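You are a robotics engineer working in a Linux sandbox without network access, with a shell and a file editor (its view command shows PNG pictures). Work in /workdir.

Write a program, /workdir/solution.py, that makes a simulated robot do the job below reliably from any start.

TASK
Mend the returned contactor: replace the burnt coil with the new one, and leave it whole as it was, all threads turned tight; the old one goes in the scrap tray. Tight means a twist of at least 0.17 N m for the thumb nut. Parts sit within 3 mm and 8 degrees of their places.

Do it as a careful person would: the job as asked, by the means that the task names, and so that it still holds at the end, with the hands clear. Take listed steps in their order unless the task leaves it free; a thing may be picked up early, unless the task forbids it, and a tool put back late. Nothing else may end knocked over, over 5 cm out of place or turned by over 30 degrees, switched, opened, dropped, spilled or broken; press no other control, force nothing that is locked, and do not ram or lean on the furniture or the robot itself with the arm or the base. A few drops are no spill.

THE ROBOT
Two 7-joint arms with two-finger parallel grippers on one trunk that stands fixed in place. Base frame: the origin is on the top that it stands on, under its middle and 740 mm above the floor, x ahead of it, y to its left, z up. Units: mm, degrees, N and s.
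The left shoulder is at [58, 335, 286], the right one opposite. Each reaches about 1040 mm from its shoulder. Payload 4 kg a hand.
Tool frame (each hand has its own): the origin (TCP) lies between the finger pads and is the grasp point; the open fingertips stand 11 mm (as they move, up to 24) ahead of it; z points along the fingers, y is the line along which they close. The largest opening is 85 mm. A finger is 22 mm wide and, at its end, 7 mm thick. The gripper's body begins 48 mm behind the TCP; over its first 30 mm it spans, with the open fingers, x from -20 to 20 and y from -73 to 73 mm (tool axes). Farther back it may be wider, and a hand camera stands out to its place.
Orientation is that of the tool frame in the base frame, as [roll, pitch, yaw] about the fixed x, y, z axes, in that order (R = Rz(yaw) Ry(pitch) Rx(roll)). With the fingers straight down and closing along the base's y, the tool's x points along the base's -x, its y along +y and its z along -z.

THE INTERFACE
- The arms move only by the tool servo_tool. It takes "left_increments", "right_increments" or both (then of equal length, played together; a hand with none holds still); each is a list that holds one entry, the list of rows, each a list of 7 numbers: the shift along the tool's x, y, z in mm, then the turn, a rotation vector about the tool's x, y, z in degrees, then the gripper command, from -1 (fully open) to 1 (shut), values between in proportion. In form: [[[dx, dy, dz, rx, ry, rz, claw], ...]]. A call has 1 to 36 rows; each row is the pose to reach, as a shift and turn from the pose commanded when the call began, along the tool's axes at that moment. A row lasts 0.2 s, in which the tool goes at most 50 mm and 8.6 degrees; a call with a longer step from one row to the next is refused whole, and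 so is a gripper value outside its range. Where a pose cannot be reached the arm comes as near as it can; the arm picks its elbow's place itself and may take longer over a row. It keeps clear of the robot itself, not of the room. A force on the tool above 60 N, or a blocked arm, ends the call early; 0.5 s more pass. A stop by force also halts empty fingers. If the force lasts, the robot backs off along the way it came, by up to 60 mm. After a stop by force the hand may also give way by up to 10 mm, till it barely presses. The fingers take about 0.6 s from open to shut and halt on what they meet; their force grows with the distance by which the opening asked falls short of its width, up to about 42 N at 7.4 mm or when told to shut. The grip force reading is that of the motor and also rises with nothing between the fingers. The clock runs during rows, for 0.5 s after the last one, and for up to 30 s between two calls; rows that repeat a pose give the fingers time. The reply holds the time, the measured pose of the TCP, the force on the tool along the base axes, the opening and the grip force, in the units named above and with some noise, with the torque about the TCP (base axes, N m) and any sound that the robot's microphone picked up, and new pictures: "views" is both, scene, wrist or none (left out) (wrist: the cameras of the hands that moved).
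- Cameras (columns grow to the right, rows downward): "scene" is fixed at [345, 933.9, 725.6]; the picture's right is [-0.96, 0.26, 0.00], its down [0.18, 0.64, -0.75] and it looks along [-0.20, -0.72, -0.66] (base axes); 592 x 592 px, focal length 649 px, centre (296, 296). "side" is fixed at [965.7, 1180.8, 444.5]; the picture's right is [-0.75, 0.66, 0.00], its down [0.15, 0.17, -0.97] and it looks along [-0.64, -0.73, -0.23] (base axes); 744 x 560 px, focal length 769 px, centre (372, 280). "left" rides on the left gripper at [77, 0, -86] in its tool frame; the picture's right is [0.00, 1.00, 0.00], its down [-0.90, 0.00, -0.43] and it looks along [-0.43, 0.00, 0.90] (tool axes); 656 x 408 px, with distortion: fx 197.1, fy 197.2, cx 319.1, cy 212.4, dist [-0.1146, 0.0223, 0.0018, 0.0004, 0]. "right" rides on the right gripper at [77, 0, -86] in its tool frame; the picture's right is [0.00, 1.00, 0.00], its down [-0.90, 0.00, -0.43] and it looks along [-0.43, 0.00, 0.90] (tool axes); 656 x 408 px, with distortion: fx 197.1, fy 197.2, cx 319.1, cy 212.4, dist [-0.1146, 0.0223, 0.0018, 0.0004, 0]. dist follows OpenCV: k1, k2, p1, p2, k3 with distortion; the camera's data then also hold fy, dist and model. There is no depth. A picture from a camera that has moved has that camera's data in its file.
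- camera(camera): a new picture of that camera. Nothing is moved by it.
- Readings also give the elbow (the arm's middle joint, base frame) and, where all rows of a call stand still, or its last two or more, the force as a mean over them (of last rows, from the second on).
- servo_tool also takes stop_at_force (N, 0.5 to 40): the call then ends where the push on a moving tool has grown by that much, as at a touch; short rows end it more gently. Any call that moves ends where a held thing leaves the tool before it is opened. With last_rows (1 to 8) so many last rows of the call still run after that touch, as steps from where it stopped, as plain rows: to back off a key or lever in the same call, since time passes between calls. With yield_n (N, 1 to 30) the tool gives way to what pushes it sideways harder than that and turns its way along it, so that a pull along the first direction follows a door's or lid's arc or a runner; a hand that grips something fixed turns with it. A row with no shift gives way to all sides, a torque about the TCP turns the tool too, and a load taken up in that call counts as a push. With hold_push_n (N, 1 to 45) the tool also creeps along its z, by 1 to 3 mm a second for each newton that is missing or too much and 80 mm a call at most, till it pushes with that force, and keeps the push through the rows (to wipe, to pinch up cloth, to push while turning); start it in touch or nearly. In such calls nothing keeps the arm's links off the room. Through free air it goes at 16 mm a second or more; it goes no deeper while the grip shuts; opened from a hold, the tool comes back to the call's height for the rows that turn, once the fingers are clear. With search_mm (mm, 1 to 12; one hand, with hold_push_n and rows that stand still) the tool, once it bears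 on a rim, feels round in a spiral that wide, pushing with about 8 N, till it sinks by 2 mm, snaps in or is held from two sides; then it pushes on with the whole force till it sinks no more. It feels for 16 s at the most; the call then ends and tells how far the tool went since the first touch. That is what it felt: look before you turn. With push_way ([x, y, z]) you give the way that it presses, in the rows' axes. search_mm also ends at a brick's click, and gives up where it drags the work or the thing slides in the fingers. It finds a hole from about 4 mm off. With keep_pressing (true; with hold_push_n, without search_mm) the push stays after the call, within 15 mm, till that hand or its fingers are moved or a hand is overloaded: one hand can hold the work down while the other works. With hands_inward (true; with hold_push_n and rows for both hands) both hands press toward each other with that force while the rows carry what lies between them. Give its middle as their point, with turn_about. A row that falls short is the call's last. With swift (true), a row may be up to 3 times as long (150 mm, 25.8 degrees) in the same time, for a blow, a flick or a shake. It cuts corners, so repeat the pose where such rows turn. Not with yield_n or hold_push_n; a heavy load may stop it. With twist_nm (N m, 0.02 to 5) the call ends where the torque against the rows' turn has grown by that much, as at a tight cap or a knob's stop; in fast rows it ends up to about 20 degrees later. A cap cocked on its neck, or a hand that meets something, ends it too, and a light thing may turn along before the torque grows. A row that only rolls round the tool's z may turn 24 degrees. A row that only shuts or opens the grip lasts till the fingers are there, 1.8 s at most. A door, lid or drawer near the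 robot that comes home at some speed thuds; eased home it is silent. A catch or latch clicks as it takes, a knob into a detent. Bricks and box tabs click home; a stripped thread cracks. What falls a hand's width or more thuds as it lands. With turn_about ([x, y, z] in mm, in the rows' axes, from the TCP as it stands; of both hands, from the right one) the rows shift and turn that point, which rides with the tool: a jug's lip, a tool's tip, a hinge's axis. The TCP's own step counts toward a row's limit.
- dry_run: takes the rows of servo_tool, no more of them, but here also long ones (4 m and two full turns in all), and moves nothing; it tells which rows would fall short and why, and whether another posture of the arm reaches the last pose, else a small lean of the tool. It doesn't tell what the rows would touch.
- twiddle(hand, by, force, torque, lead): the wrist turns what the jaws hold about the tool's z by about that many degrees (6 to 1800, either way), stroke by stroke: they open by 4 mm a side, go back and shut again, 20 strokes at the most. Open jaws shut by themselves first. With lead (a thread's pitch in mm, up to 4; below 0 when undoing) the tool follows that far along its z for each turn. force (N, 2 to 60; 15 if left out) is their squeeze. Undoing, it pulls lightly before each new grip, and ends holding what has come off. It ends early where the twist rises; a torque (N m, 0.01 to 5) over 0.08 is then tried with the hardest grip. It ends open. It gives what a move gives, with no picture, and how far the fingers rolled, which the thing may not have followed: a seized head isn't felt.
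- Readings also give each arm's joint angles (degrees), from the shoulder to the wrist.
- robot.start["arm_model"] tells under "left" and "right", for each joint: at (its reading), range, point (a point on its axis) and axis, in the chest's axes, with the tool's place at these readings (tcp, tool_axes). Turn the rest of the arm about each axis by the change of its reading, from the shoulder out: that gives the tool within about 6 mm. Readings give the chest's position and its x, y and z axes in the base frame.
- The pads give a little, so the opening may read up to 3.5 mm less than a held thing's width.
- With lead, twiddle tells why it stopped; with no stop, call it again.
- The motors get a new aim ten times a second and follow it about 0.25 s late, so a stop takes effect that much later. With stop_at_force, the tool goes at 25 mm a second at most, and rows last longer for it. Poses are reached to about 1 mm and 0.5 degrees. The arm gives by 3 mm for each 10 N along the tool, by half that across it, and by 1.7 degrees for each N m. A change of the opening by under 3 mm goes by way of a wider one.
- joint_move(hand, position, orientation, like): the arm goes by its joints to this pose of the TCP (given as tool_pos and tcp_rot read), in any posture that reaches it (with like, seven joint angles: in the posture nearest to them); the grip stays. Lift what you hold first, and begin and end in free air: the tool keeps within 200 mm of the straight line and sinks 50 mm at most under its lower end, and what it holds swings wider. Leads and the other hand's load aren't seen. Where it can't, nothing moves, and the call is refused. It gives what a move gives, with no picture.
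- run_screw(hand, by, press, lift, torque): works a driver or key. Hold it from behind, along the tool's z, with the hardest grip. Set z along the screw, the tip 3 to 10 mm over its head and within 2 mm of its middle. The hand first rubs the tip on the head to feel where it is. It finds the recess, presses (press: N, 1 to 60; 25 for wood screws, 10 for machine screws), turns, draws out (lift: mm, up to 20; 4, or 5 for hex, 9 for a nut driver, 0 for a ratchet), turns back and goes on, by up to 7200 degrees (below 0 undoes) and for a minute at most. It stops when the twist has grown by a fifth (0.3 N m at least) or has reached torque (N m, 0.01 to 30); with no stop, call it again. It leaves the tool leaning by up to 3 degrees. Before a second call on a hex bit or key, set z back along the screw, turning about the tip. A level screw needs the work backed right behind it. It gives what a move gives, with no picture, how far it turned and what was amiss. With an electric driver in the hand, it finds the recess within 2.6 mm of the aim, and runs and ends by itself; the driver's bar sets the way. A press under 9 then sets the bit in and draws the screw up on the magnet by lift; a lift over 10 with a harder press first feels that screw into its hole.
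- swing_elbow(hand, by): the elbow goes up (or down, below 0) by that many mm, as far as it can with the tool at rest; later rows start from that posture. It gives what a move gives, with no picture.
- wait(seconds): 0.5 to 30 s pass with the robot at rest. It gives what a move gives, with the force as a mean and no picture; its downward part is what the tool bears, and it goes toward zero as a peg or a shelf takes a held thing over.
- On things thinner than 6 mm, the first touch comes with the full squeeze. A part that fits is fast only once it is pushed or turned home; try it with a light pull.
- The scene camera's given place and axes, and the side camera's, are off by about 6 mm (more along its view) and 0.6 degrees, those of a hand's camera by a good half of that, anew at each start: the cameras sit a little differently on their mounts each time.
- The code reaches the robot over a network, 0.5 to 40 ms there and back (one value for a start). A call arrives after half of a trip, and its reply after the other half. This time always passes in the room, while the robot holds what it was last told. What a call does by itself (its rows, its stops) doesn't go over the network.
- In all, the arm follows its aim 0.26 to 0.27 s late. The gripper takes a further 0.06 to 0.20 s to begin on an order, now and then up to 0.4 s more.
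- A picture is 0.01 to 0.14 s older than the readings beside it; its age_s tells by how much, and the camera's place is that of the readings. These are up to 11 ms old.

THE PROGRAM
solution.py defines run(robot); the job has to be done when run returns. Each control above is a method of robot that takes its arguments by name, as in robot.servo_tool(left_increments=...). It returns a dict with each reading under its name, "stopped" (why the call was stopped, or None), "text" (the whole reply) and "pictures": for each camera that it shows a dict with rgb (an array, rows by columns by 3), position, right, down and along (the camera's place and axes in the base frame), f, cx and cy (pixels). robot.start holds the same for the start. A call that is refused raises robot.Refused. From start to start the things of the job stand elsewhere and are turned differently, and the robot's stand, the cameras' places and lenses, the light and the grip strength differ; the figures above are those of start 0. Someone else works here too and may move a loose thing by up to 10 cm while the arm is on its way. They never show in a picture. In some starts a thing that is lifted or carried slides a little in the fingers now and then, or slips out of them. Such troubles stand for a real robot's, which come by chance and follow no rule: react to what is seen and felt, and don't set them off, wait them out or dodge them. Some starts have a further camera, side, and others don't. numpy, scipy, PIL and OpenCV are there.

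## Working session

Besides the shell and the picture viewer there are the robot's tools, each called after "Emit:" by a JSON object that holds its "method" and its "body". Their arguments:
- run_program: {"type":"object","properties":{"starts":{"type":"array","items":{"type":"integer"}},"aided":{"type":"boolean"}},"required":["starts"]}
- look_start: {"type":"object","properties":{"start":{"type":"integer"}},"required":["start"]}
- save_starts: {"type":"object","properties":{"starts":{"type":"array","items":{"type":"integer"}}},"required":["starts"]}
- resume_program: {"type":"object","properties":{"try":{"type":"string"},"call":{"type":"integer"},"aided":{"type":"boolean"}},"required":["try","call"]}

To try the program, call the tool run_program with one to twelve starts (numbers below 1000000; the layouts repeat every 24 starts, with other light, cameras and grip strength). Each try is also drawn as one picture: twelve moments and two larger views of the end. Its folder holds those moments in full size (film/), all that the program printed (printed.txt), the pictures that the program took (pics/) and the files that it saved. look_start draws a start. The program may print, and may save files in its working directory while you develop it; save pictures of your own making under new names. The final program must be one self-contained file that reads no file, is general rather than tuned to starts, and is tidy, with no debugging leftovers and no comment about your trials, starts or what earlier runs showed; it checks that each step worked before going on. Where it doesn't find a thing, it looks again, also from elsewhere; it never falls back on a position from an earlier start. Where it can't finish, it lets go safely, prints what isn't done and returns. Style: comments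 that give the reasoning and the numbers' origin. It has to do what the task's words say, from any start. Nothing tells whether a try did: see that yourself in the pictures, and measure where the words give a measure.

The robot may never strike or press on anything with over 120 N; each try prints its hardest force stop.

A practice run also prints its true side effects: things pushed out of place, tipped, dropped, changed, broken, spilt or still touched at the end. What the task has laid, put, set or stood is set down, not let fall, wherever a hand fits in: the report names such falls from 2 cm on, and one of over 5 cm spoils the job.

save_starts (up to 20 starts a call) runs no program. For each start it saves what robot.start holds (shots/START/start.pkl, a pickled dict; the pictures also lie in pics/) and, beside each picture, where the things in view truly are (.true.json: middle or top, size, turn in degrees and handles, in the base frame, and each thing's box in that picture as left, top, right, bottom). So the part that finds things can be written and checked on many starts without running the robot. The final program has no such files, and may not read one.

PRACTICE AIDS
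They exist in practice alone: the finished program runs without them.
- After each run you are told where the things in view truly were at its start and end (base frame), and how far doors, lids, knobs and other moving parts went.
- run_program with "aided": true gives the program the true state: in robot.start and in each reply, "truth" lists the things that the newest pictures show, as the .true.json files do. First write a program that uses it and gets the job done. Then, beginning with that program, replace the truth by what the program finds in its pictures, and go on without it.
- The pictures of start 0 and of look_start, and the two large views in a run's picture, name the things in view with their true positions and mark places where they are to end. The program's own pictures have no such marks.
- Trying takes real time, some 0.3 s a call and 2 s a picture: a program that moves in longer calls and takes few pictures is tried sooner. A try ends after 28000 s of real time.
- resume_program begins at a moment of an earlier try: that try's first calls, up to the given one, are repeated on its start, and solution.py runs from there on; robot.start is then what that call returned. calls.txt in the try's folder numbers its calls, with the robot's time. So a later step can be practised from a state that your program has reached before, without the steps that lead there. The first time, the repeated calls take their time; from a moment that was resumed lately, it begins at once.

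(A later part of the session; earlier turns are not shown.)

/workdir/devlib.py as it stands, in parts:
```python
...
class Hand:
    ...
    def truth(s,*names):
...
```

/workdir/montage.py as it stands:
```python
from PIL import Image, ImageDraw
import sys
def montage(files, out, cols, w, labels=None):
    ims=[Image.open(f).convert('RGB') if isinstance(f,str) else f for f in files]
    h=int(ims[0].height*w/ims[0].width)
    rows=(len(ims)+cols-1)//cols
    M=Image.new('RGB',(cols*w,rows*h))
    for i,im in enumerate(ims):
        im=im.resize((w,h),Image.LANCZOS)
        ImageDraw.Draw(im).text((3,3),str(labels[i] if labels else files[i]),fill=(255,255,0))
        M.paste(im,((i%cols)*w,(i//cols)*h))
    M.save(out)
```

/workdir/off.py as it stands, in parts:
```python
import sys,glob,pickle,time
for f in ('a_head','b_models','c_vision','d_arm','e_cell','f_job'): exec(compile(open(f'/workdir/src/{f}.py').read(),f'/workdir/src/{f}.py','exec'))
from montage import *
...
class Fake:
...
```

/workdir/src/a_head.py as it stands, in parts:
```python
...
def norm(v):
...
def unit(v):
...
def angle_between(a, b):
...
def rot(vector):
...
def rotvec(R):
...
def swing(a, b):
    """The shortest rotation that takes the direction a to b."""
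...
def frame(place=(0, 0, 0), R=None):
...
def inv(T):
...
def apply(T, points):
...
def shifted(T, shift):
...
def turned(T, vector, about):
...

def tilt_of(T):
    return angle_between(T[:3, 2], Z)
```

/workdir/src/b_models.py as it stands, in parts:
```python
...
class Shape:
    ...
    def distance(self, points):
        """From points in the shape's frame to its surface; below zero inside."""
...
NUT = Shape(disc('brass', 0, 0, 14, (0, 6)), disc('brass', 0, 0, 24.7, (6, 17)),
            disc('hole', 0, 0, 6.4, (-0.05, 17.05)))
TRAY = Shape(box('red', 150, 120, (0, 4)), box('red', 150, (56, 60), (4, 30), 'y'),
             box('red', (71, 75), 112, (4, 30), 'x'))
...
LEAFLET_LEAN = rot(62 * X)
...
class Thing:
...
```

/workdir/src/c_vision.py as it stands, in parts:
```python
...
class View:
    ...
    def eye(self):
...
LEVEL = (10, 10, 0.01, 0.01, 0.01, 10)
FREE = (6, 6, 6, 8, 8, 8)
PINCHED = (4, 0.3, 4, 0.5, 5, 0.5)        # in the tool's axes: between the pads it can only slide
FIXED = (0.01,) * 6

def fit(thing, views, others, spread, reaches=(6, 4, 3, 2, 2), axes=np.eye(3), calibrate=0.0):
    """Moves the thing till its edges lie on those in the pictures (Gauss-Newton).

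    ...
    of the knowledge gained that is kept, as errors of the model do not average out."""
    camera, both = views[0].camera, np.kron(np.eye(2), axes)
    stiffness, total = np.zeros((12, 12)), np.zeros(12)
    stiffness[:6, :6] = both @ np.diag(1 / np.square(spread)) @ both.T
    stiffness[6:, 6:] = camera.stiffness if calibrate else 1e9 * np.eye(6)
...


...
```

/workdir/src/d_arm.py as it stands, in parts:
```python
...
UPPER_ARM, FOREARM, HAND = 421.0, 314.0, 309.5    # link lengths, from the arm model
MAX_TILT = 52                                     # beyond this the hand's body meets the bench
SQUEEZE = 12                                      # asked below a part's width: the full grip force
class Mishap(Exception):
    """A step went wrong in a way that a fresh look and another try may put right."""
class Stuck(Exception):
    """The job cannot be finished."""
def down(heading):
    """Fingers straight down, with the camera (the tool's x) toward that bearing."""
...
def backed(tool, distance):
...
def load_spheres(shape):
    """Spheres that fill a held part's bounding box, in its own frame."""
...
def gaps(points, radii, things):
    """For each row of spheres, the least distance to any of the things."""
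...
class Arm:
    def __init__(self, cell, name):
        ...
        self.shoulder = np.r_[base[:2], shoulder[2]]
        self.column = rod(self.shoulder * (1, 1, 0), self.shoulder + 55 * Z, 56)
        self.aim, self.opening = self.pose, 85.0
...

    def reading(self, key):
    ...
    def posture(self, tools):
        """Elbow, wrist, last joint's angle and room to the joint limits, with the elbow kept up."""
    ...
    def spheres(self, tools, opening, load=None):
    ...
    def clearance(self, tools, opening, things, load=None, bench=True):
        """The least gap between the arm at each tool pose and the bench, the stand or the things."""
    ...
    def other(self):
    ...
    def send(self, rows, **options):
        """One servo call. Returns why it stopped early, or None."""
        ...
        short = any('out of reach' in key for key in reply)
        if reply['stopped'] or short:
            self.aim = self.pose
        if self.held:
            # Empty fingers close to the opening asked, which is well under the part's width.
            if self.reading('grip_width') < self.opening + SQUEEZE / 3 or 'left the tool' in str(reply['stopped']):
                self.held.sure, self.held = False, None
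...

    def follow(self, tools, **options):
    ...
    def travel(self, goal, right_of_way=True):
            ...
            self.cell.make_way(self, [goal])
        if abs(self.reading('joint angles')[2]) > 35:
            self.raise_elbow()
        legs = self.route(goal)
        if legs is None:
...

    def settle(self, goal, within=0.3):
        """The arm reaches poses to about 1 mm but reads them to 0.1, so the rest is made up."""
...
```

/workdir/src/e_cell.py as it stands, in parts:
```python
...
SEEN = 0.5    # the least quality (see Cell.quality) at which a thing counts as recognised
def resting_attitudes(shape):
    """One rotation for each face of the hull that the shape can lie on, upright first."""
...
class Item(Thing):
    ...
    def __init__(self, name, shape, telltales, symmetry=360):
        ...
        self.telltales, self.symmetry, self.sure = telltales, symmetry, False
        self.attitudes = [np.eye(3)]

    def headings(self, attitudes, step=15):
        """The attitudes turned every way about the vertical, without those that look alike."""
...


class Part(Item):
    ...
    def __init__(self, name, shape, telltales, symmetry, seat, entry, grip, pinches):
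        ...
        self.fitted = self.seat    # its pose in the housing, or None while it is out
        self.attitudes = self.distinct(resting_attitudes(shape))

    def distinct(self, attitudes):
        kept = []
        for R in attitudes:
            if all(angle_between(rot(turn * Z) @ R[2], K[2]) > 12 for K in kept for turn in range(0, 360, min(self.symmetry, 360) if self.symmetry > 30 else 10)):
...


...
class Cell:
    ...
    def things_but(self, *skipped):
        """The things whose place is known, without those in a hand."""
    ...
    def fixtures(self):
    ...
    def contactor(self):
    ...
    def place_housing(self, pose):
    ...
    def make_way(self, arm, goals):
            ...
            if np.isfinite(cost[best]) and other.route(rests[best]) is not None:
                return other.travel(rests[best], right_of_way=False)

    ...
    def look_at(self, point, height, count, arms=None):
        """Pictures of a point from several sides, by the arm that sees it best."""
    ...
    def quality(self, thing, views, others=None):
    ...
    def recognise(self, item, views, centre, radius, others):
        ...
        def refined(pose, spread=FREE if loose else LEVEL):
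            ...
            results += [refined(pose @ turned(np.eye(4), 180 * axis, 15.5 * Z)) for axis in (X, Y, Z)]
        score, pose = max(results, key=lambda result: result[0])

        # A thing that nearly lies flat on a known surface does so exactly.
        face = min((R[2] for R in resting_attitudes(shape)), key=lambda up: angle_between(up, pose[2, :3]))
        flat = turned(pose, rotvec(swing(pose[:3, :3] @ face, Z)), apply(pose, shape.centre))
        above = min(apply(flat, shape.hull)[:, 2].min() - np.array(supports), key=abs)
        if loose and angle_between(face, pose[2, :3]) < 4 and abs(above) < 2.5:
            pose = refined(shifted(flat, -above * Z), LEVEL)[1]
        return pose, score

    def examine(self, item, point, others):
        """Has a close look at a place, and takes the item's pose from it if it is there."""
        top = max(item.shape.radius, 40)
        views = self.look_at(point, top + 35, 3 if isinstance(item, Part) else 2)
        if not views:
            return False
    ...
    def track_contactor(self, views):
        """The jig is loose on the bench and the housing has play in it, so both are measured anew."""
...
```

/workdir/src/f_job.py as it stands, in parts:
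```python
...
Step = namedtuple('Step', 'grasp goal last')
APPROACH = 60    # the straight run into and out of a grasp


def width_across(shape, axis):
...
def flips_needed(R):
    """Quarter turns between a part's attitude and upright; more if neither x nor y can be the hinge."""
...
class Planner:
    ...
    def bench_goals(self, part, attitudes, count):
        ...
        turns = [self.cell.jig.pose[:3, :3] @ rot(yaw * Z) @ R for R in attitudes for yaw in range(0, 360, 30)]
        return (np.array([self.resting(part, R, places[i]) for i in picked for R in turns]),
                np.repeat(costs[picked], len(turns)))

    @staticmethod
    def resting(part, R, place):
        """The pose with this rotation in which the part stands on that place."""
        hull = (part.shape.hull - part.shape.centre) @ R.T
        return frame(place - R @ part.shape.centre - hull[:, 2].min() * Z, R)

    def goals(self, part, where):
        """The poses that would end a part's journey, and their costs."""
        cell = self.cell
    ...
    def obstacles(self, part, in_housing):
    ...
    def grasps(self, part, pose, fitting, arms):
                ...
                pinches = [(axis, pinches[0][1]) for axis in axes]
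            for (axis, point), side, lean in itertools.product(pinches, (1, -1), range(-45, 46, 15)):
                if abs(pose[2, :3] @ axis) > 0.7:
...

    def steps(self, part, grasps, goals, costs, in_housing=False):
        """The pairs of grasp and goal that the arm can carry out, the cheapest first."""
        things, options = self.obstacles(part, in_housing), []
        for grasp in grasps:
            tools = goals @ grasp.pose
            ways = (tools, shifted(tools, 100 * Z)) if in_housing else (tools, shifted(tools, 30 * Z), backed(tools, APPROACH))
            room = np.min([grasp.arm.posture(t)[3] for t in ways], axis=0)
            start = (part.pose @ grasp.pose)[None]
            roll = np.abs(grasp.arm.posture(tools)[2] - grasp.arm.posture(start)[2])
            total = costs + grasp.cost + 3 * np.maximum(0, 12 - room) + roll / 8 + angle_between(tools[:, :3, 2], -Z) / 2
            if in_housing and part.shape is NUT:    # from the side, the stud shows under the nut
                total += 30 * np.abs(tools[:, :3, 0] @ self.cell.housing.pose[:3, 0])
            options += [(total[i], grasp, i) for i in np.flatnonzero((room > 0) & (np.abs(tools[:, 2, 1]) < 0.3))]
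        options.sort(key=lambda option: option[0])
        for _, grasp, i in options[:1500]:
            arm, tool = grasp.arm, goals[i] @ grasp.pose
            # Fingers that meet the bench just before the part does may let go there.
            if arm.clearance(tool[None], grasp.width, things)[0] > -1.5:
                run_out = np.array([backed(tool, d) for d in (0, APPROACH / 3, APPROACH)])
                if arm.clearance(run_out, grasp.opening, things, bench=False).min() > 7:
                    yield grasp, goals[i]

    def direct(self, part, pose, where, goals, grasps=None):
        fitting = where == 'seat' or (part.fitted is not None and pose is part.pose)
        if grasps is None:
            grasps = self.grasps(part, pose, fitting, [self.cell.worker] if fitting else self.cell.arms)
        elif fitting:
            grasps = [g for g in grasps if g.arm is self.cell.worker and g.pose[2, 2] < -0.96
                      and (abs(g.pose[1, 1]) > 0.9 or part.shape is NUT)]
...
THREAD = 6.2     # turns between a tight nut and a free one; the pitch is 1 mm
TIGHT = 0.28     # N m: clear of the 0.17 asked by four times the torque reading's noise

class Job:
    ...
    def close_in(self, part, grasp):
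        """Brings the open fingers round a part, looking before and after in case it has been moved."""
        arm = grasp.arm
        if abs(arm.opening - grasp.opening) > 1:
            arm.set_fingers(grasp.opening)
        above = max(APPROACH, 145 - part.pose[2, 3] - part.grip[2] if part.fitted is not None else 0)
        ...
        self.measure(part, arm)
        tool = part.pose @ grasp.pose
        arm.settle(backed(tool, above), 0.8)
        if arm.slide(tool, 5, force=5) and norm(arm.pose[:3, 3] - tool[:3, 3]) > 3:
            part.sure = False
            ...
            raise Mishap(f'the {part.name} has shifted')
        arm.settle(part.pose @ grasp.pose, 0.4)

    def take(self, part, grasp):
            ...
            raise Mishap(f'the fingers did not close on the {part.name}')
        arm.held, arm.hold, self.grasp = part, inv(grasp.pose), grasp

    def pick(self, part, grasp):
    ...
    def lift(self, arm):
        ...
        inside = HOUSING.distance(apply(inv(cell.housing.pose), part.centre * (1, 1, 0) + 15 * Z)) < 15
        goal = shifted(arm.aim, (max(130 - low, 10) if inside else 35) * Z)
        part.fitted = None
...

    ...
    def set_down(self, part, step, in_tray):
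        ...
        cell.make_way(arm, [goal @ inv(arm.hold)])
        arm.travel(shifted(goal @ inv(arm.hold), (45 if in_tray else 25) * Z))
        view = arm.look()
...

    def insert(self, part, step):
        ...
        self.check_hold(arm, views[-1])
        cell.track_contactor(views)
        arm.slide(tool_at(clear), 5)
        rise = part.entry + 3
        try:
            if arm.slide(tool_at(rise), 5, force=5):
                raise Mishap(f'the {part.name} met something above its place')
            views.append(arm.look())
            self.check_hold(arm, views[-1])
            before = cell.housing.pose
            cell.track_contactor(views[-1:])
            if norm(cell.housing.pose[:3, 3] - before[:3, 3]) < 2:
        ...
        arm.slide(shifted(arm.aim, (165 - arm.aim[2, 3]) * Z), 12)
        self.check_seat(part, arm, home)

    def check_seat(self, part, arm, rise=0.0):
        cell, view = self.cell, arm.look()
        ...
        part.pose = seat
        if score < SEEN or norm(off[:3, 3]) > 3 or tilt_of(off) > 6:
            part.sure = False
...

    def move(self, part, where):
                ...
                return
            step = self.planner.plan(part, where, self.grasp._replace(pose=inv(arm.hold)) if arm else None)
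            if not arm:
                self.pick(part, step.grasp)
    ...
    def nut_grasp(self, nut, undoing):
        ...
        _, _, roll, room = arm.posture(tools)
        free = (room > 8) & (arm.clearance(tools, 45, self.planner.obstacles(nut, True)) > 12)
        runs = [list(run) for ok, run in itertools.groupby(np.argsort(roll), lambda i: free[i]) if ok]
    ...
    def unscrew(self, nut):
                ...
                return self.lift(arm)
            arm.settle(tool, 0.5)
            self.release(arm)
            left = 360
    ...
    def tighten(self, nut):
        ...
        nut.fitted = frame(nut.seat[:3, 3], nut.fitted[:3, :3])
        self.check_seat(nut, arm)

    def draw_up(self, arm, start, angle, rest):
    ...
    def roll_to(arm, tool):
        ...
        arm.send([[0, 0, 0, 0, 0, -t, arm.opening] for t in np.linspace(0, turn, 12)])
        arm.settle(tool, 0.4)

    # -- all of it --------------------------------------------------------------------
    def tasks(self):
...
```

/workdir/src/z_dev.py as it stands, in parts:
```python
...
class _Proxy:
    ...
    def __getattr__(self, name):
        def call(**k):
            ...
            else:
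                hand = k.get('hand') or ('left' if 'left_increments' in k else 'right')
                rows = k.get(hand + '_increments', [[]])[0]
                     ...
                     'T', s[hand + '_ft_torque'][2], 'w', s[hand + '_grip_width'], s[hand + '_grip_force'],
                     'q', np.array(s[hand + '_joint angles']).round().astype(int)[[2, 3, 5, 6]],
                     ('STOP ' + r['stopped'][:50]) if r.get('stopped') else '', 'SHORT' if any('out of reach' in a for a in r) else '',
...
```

View /workdir/pics/m.png

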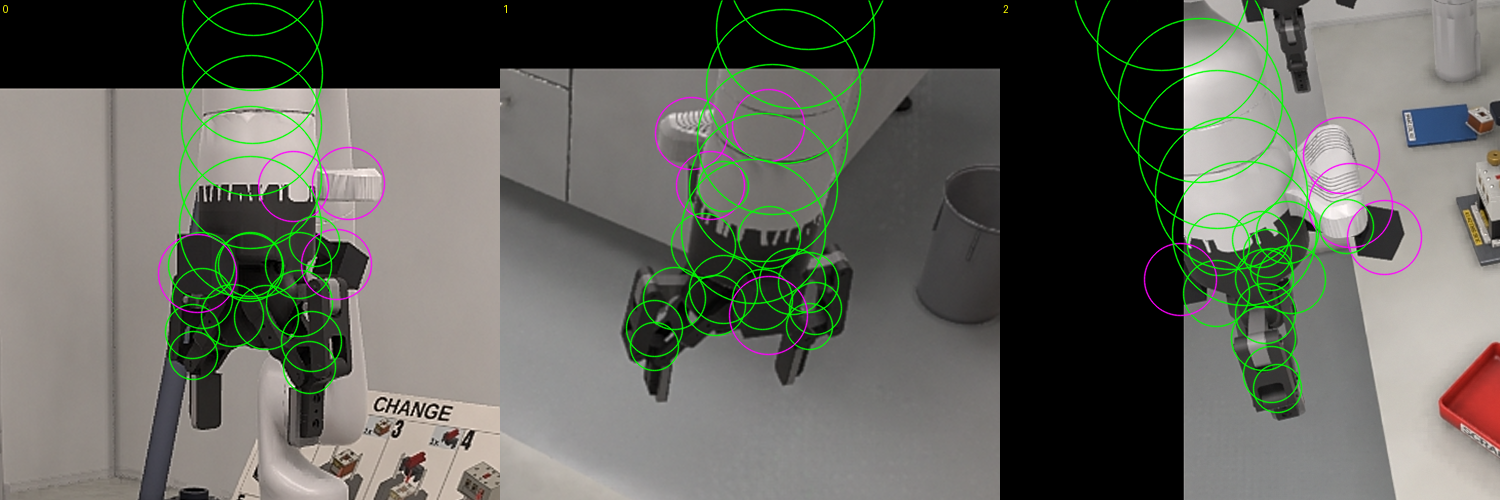

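```bash
cd /workdir; cat > ed.py <<'EOF'
def ed(name,*pairs):
    p=f'/workdir/src/{name}.py'; s=open(p).read()
    for a,b in zip(pairs[::2],pairs[1::2]):
        if '…' in a:
            i0,i1=a.split('…'); assert s.count(i0)==1,(s.count(i0),i0); i=s.index(i0); j=s.index(i1,i+len(i0)); s=s[:i]+b+s[j:]
        else:
            assert s.count(a)==1,(s.count(a),a); s=s.replace(a,b)
    open(p,'w').write(s)
EOF
python3 - <<'EOF'
from ed import ed
ed('c_vision',
"PINCHED = (4, 0.3, 4, 0.5, 5, 0.5)        # in the tool's axes: between the pads it can only slide",
"PINCHED = (0.3, 0.3, 4, 0.4, 0.4, 0.4)    # between the pads, its weight may make it slide down",
", axes=np.eye(3), calibrate",", calibrate",
"    camera, both = views[0].camera, np.kron(np.eye(2), axes)\n","    camera = views[0].camera\n",
"both @ np.diag(1 / np.square(spread)) @ both.T","np.diag(1 / np.square(spread))")
ed('d_arm',
"MAX_TILT = 52 ","MAX_TILT = 55 ",
"self.shoulder + 55 * Z, 56)","self.shoulder + 50 * Z, 48)",
"        if reply['stopped'] or short:\n","        if reply['stopped'] or short or 'hold_push_n' in options:\n",
" or 'left the tool' in str(reply['stopped']):",":",
"    def raise_elbow(self):…    def travel",'''    def elbow_drift(self):
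        return norm(self.reading('elbow') - self.posture(self.pose[None])[0][0])

    def raise_elbow(self, allowed=20):
        """The servo lets the elbow wander as the hand turns; planning counts on it being up."""
        if self.elbow_drift() > allowed:
            self.cell.call('swing_elbow', hand=self.name, by=300)
            self.aim = self.pose

''',
"""        if abs(self.reading('joint angles')[2]) > 35:
            self.raise_elbow()
""","        self.raise_elbow(allowed=90)\n",
"    def settle(self, goal…    def set_fingers",'''    def slide(self, goal, stride, force=None):
        """Moves straight, stride mm a row. With a force (N), stops at a touch and says so."""
        start, step = self.aim, inv(self.aim) @ goal
        count = int(max(norm(step[:3, 3]) / stride, norm(rotvec(step[:3, :3])) / 5)) + 1
        tools = [start @ part_of(step, s) for s in np.arange(1, count + 1) / count]
        if self.follow(tools, **({'stop_at_force': force} if force else {})):
            return True
        # Each pose is missed by up to 1 mm at random, but a miss that persists is an error of the aim.
        self.aim = self.aim @ part_of(inv(self.aim) @ self.pose, 0.3)
        return False

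''')
ed('a_head',"def tilt_of(T):",'''def part_of(T, share):
    return frame(T[:3, 3] * share, rot(rotvec(T[:3, :3]) * share))


def tilt_of(T):''')
ed('e_cell',
"        self.attitudes = [np.eye(3)]\n","        self.faces = self.attitudes = [np.eye(3)]\n",
"    def headings(self",'''    def settled(self, R):
        """The rotation in which it comes to rest when let go in R."""
        face = max(self.faces, key=lambda face: face[2] @ R[2])
        return swing(R @ face[2], Z) @ R

    def headings(self''',
"        self.attitudes = self.distinct(resting_attitudes(shape))\n","        self.faces = resting_attitudes(shape)\n        self.attitudes = self.distinct(self.faces)\n",
"        kept = []\n…def make_coil",'''        """Without those that differ only by a turn that the part's symmetry hides."""
        turns = np.array([rot(turn * Z) for turn in range(0, 360, self.symmetry)])
        kept = []
        for R in attitudes:
            if all(angle_between(turns @ R[2], other[2]).min() > 16 for other in kept):
                kept.append(R)
        return kept


''',
"        if item.symmetry == 360 and loose:…        return pose, score",'''        score, pose = max(results, key=lambda result: result[0])
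        if item is self.new_coil:
            # Only the colours of its terminals and label tell it from the same coil turned over.
            turns = [refined(pose @ turned(np.eye(4), 180 * axis, 15.5 * Z))[1] for axis in (0 * X, X, Y, Z)]
            pose = max(turns, key=lambda turn: np.dot(agreement(Thing('', shape, turn), views, others), (0.3, 1)))

        # A part that seems to lie nearly flat on a known surface most likely does so exactly.
        R = item.settled(pose[:3, :3])
        flat = turned(pose, rotvec(R @ pose[:3, :3].T), apply(pose, shape.centre))
        above = min(apply(flat, shape.hull)[:, 2].min() - np.array(supports), key=abs)
        if loose and angle_between(R[2], pose[2, :3]) < 9 and abs(above) < 4:
            flat_score, flat = refined(shifted(flat, -above * Z), LEVEL)
            if flat_score > score - 0.06:
                pose = flat
''',
"                return other.travel(rests[best], right_of_way=False)","""                if norm(rests[best, :3, 3] - other.aim[:3, 3]) > 10:
                    other.travel(rests[best], right_of_way=False)
                return""")
ed('f_job',
"for (axis, point), side, lean in itertools.product(pinches, (1, -1), range(-45, 46, 15)):","for (axis, point), side, lean in itertools.product(pinches, (1, -1), LEANS):",
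"APPROACH = 60    # the straight run into and out of a grasp\n","APPROACH = 60    # the straight run into and out of a grasp\nLEANS = (0, -15, 15, -30, 30, -38, 38, -45, 45, -51, 51)\n",
"    def steps(self, part…    def direct(",'''    def steps(self, part, grasps, goals, costs, in_housing=False):
        """The pairs of grasp and goal that the arm can carry out, the cheapest first."""
        things, options = self.obstacles(part, in_housing), []
        for grasp in grasps:
            arm, up = grasp.arm, goals[:, 2, :3] @ grasp.pose[:3, :3]
            some = np.flatnonzero((np.abs(up[:, 1]) < 0.3) & (angle_between(up, -Z) < MAX_TILT))
            tools = goals[some] @ grasp.pose
            # Leaning fingers may meet the surface just before the part does; it then drops the rest.
            points, radii = arm.spheres(tools, grasp.width)
            floor = (goals[some, 2, :3] @ part.shape.hull.T).min(1) + goals[some, 2, 3]
            drop = np.maximum(0, floor - (points[..., 2] - radii).min(1))
            tools[:, 2, 3] += drop
            ways = [shifted(tools, 100 * Z)] if in_housing else [shifted(tools, LIFT * Z), backed(tools, APPROACH)]
            room = np.min([arm.posture(t)[3] for t in (tools, *ways)], axis=0)
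            roll = np.abs(arm.posture(tools)[2] - arm.posture((part.pose @ grasp.pose)[None])[2])
            total = (costs[some] + grasp.cost + 3 * np.maximum(0, 12 - room) + roll / 8 + 8 * drop
                     + angle_between(up[some], -Z) / 2)
            if in_housing and part.shape is NUT:    # from the side, the stud shows under the nut
                total += 30 * np.abs(tools[:, :3, 0] @ self.cell.housing.pose[:3, 0])
            options += [(total[i], grasp, tools[i]) for i in np.flatnonzero((room > 0) & (drop < 3.5))]
        options.sort(key=lambda option: option[0])
        for _, grasp, tool in options[:1000]:
            run_out = np.array([backed(tool, d) for d in (4, APPROACH / 3, APPROACH)])
            gap = grasp.arm.clearance(run_out, grasp.opening, things, bench=False)
            if gap[0] > 2.5 and gap[1:].min() > 7:
                yield grasp, tool @ inv(grasp.pose)

''',
"LEANS = (","LIFT = 55        # a carried part clears small unknown things\nLEANS = (",
"            attitudes = [R for R in resting_attitudes(part.shape)…                for move in itertools",'''            for flips in sorted({flips_needed(R) for R in part.faces if flips_needed(R) < fewer_than}):
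                # Let go 10 degrees short of a quarter turn, the part tips the rest of the way itself.
                faces = [R for R in part.faces if flips_needed(R) == flips]
                short = [R @ rot(-10 * unit(np.cross(R[2], pose[2, :3]))) for R in faces
                         if 70 < angle_between(R[2], pose[2, :3]) < 115]
                stops = self.bench_goals(part, faces + short, 16)
''',
"        for flips, (grasp, pose) in moves(part.pose, grasps, now + 0.7):…        if fallback is None",'''        for flips, (grasp, goal) in moves(part.pose, grasps, now + 0.7):
            step = Step(grasp, goal, False)
            pose = self.resting(part, part.settled(goal[:3, :3]), apply(goal, part.shape.centre) * (1, 1, 0))
            if where == 'aside' or self.direct(part, pose, where, goals):
                return step
            if flips and next(moves(pose, self.grasps(part, pose, False, cell.arms), flips), None):
                return step
            fallback = fallback or step
''',
"""        return (np.array([self.resting(part, R, places[i]) for i in picked for R in turns]),
                np.repeat(costs[picked], len(turns)))""","""        poses = np.array([self.resting(part, R, np.zeros(3)) for R in turns])
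        tipping = np.repeat([angle_between(R[2], part.settled(R)[2]) for R in attitudes], 12)
        return np.vstack([shifted(poses, places[i]) for i in picked]), (costs[picked, None] + tipping).ravel()""",
"""        tool = part.pose @ grasp.pose
        arm.settle(backed(tool, above), 0.8)
""","""        tool = part.pose @ grasp.pose
        arm.slide(backed(tool, above), 5)
""",
"        arm.settle(part.pose @ grasp.pose, 0.4)\n","""        if norm((part.pose @ grasp.pose - arm.pose)[:3, 3]) > 1:
            arm.slide(part.pose @ grasp.pose, 1, force=5)
""",
"""        arm = grasp.arm
        # The pads give""","""        arm = grasp.arm
        miss = (inv(arm.pose) @ part.pose @ grasp.pose)[:3, 3] * (1, 0, 1)
        # The pads give""",
"part, inv(grasp.pose), grasp\n","part, shifted(inv(grasp.pose), miss), grasp\n",
"if inside else 35) * Z)","if inside else LIFT) * Z)",
"        others, tool, results = self.cell…    def release",'''        others, results = self.cell.things_but(), []
        for slide in (0, 5):
            part.pose = shifted(arm.pose @ arm.hold, -slide * Z)
            fit(part, [view], others, PINCHED)
            results.append((self.cell.quality(part, [view], others), part.pose))
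        score, pose = max(results, key=lambda result: result[0])
        if score > 0.8 * SEEN:
            arm.hold = inv(arm.pose) @ pose
        part.pose = arm.pose @ arm.hold

''',
"(45 if in_tray else 25) * Z))","LIFT * Z))",
"        if arm.posture(tool[None])[3][0] < -3 or…        arm.slide(shifted(tool, (arm.aim","",
"        flat = min(resting_attitudes…        arm.slide(backed(arm.aim, APPROACH)","""        place = part.centre * (1, 1, 0) + 4 * in_tray * Z
        part.pose = self.planner.resting(part, part.settled(part.pose[:3, :3]), place)
""",
"        def tool_at(rise, x=0.0, y=0.0):…        # A part is tight","""        def tool_at(rise):
            return shifted(cell.housing.pose @ part.seat @ turn @ inv(arm.hold), rise * Z)

""",
"            before = cell.housing.pose…        except Mishap:","""            cell.track_contactor(views)
            arm.slide(tool_at(rise), 1)
            for width in (1.5, 1.5, 2.5, 2.5, 0):
                arm.slide(tool_at(home - 3), 1.2, force=3)
                if part.pose[2, 3] - part.seat[2, 3] < home + 2:
                    break
                if not width:
                    raise Mishap(f'the {part.name} does not go in')
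                self.feel_in(arm, width)
""",
"    def check_seat(self, part, arm, rise=0.0):",'''    @staticmethod
    def feel_in(arm, width):
        """Circles out and back under a push too light to drag the jig, which slides at 8 N."""
        radii = width * np.minimum(np.linspace(0.3, 1.1, 30), np.linspace(5, 0, 30))
        arm.send([[*(rot(50 * k * Z) @ X * r)[:2], 0, 0, 0, 0.5 * r * np.sin(0.6 * k), arm.opening]
                  for k, r in enumerate(radii)], hold_push_n=3)

    def check_seat(self, part, arm, tolerance=3.0):''',
"self.check_seat(part, arm, home)","self.check_seat(part, arm)",
"norm(off[:3, 3]) > 3 or","norm(off[:3, 3]) > tolerance or",
"""            step = self.planner.plan(part, where, self.grasp._replace(pose=inv(arm.hold)) if arm else None)
""","""            held = self.grasp._replace(pose=inv(arm.hold)) if arm else None
            if arm and where == 'seat':    # it would not go in, so it is gripped anew
                self.set_down(part, self.planner.plan(part, 'aside', held), False)
                continue
            step = self.planner.plan(part, where, held)
""",
"self.planner.obstacles(nut, True)) > 12)","self.planner.obstacles(nut, True)) > 6)",
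"            arm.settle(tool, 0.5)\n","            arm.slide(tool, 1)\n",
"        self.check_seat(nut, arm)\n","        self.check_seat(nut, arm, 1.5)\n",
"        for _ in range(int(min(left, 45) / 3)):…    @staticmethod\n    def roll_to","""        twists = [0]
        for _ in range(int(min(left, 45) / 3)):
            arm.send([[0, 0, 0, 0, 0, 3, 0]])
            twists.append(arm.reading('ft_torque')[2] - rest)
            if min(twists[-2:]) > TIGHT:
                return True
        return False

""",
"        arm.settle(tool, 0.4)\n","        arm.slide(tool, 1)\n",
"TIGHT = 0.28     # N m: clear of the 0.17 asked by four times the torque reading's noise","TIGHT = 0.25     # N m, to be read twice running: three times the reading's noise above the 0.17 asked")
ed('z_dev',"hand = k.get('hand') or (","hand = k.get('hand') or (_S['cell'].worker.name if name == 'wait' and _S['cell'].worker else None) or (",
"[[2, 3, 5, 6]],","[[2, 3, 5, 6]], 'el%.0f' % _S['cell'].arms[hand == 'right'].posture(frame(s[hand + '_tool_pos'], Rotation.from_euler('xyz', s[hand + '_tcp_rot'], degrees=True).as_matrix())[None])[0][0].__sub__(s[hand + '_elbow']).__pow__(2).sum() ** .5,")
EOF
cat > mock.py <<'EOF'
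"""Kinematic mock with perfect vision: python3 mock.py LAYOUTS [drop chance] [seed]"""
from off import *
import random,traceback
NAMES={'new coil':'new_coil','spare coil kit board':'board','scrap tray':'tray'}
VERB=False
class M:
    Refused=Fake.Refused
    def __init__(s,start): s.start=start; s.calls=0; s.t=0; s.lifts=0; s.worst={}
    def camera(s,camera): return {'pictures':s.start['pictures']}
    def wait(s,seconds): return {'stopped':None}
    def swing_elbow(s,**k): return {}
    def servo_tool(s,stop_at_force=None,twist_nm=None,hold_push_n=None,**k):
        (key,(rows,)),=k.items(); h=key.split('_')[0]; arm=s.cell.arms[h=='right']; T0=arm.pose; stop=None; s.calls+=1
        assert len(rows)<=36
        prev=np.eye(4); w=float(arm.reading('grip_width')); tools=[]
        for r in rows:
            D=frame(r[:3],rot(r[3:6])); d=inv(prev)@D; prev=D; a=rotvec(d[:3,:3])
            assert norm(d[:3,3])<=50 and (norm(a)<=8.6 or (norm(a[:2])<.01 and norm(a)<=24.001)),(d[:3,3],a)
            T=T0@D; w=(1-r[6])*42.5; s.t+=.2; tools.append(T)
            if arm.held:
                p=arm.held; P=T@arm.hold; low=apply(P,p.shape.hull)[:,2].min(); w=s.job.grasp.width
                inside=norm((inv(s.cell.housing.pose)@P)[:2,3]-p.seat[:2,3])<3
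                floor=p.seat[2,3]+THREAD*(p.shape is NUT) if inside else 4*(TRAY.distance(apply(inv(s.cell.tray.pose),P[:3,3]*(1,1,0)))<2)
                if not inside:
                    pts,rad=arm.spheres(T[None],w); low=min(low,(pts[0,:,2]-rad).min())
                if stop_at_force and low<floor-.2 and r[2]>0: stop='touch'; break
                if s.slip and low>floor+20 and random.random()<.3: s.slip=False; s.lost=p; p.pose=P; w=(1-r[6])*42.5; stop='left the tool'; break
            elif s.job.closing: w=s.job.closing
        if twist_nm==.12: stop='twist'; T=T0
        room=arm.posture(np.array(tools))[3].min()
        if room<-6: print('   ROOM',round(room),T[:3,3])
        s.t+=.5
        return {'stopped':stop,h+'_tool_pos':T[:3,3],h+'_tcp_rot':Rotation.from_matrix(T[:3,:3]).as_euler('xyz',degrees=True),h+'_grip_width':w}
def jp(s):
    e,w,_,_=s.posture(s.pose[None]); return [s.shoulder,s.shoulder,0,e[0],0,w[0],0]
_jp=Arm.joint_points
Arm.joint_points=lambda s: jp(s) if hasattr(s,'shoulder') else _jp(s)
Arm.elbow_drift=lambda s:0
Arm.look=lambda s:None
Cell.confirm=lambda s,i,v:0
Cell.track_contactor=lambda s,v:None
Job.check_hold=lambda s,a,v:None
Job.check_seat=lambda s,*a:None
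Job.draw_up=lambda s,*a:True
_take=Job.take
def take(s,part,g):
    s.closing=g.width; _take(s,part,g); s.closing=0; r=s.cell.robot; r.lifts+=1; r.slip=random.random()<r.chance
    if VERB: print('   take',part.name,g.arm.name,part.centre,'up',part.pose[2,:3],'lean',angle_between((part.pose@g.pose)[:3,2],-Z).round())
Job.take=take
def scatter(cell,part):
    for _ in range(500):
        R=rot(random.uniform(0,360)*Z)@random.choice(part.attitudes); place=part.centre*(1,1,0)+rot(random.uniform(0,360)*Z)@X*random.uniform(20,130)
        P=Planner.resting(part,R,place); L=load_spheres(part.shape)
        if apply(inv(cell.jig.pose),place)[1]>-170 and gaps(apply(P,L[:,:3])[None],L[:,3],cell.things_but(part)+cell.fixtures())[0]>0: part.pose=P; return
def examine(s,item,point,others):
    n=len(s.look_at(point,max(item.shape.radius,40)+35,3))
    if n<2: print('   VIEWS',n,item.name,point)
    item.sure=n>0; return n>0
Cell.examine=examine
def search(s,item,others=None):
    if getattr(s.robot,'lost',None) is item: scatter(s,item); s.robot.lost=None; s.robot.drops.append(f'{item.name} up{item.pose[2,:3]} at{apply(inv(s.jig.pose),item.centre)[:2].round()}')
    if not s.examine(item,item.centre,[]): raise Stuck('no view')
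Cell.search=search
def setup(n):
    T=TRUTH[n]; r=M(ana.start(n)); r.slip=False; r.drops=[]; job=Job(r); job.closing=0; c=r.cell=job.cell; r.job=job
    def P(t,sh): R=rot(t['yaw']*Z); return frame(np.array(t['centre'])-R@sh.centre,R)
    h=T['contact head']; c.jig.pose=frame((*h['centre'][:2],0),rot(h['yaw']*Z)); c.place_housing(c.jig.pose)
    for k,a in NAMES.items():
        if k in T: it=getattr(c,a); it.pose=P(T[k],it.shape)
    if 'coil change leaflet' in T:
        t=T['coil change leaflet']; R=rot(t['yaw']*Z); c.leaflet.pose=frame(np.array([*t['centre'][:2],0])+R@(0,-95,0),R@LEAFLET_LEAN)
    for p in c.contactor()[2:]: p.sure=True
    above=np.array([c.housing.pose@frame((x,0,z),down(0)) for x in (-34,34) for z in (58,200)])
    c.worker=max(c.arms,key=lambda arm:-np.abs(norm(above[:,:2,3]-arm.shoulder[:2])-480).max())
    return r,job
TRUTH={n:ana.truth(n) for n in ana.S}
if __name__=='__main__':
    L=ana.S if sys.argv[1]=='all' else [int(x) for x in sys.argv[1].split(',')]; VERB=len(L)==1
    for n in L:
        random.seed(n*1000+int(sys.argv[3]) if len(sys.argv)>3 else 0)
        miss=[k for k in ('contact head','new coil','scrap tray') if k not in TRUTH[n]]
        if miss: print(n,'no truth for',miss); continue
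        r,job=setup(n); r.chance=float(sys.argv[2]) if len(sys.argv)>2 else 0; t0=time.time(); res='ok'
        try:
            for t in job.tasks()[1:]: job.persist(*t[1:],tries=5)
            job.let_go()
        except Stuck as e: res=f'STUCK {t[0]}: {e} LAST {r.drops[-1:]}'
        except Exception: res=traceback.format_exc()[-700:]
        print(n,job.cell.worker.name,res,'lifts',r.lifts,'drops',len(r.drops),'calls',r.calls,'t',round(r.t),'cpu',round(time.time()-t0),'strokes',[job.nut_grasp(k,True)[1] for k in job.cell.nuts] if res=='ok' else '',flush=True)
EOF
timeout 550 python3 mock.py all 2>&1 | cut -c1-260
```

```text
0 right ok lifts 12 drops 0 calls 255 t 655 cpu 5 strokes [132.0, 216.0]
1 left ok lifts 10 drops 0 calls 205 t 527 cpu 3 strokes [216.0, 216.0]
2 no truth for ['scrap tray']
3 no truth for ['scrap tray']
4 right ok lifts 11 drops 0 calls 233 t 583 cpu 3 strokes [216.0, 162.0]
5 no truth for ['scrap tray']
6 left ok lifts 10 drops 0 calls 206 t 538 cpu 2 strokes [216.0, 216.0]
7 left ok lifts 11 drops 0 calls 219 t 562 cpu 4 strokes [216.0, 216.0]
8 no truth for ['scrap tray']
9 left ok lifts 10 drops 0 calls 210 t 550 cpu 2 strokes [216.0, 216.0]
10 no truth for ['scrap tray']
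11 no truth for ['scrap tray']
12 left ok lifts 11 drops 0 calls 221 t 565 cpu 3 strokes [216.0, 216.0]
13 no truth for ['scrap tray']
14 right ok lifts 12 drops 0 calls 252 t 636 cpu 8 strokes [132.0, 216.0]
16 no truth for ['scrap tray']
17 no truth for ['scrap tray']
18 no truth for ['scrap tray']
19 left ok lifts 10 drops 0 calls 205 t 534 cpu 2 strokes [216.0, 216.0]
20 no truth for ['scrap tray']
21 no truth for ['scrap tray']
22 no truth for ['scrap tray']
23 left ok lifts 10 drops 0 calls 208 t 535 cpu 2 strokes [216.0, 216.0]
```

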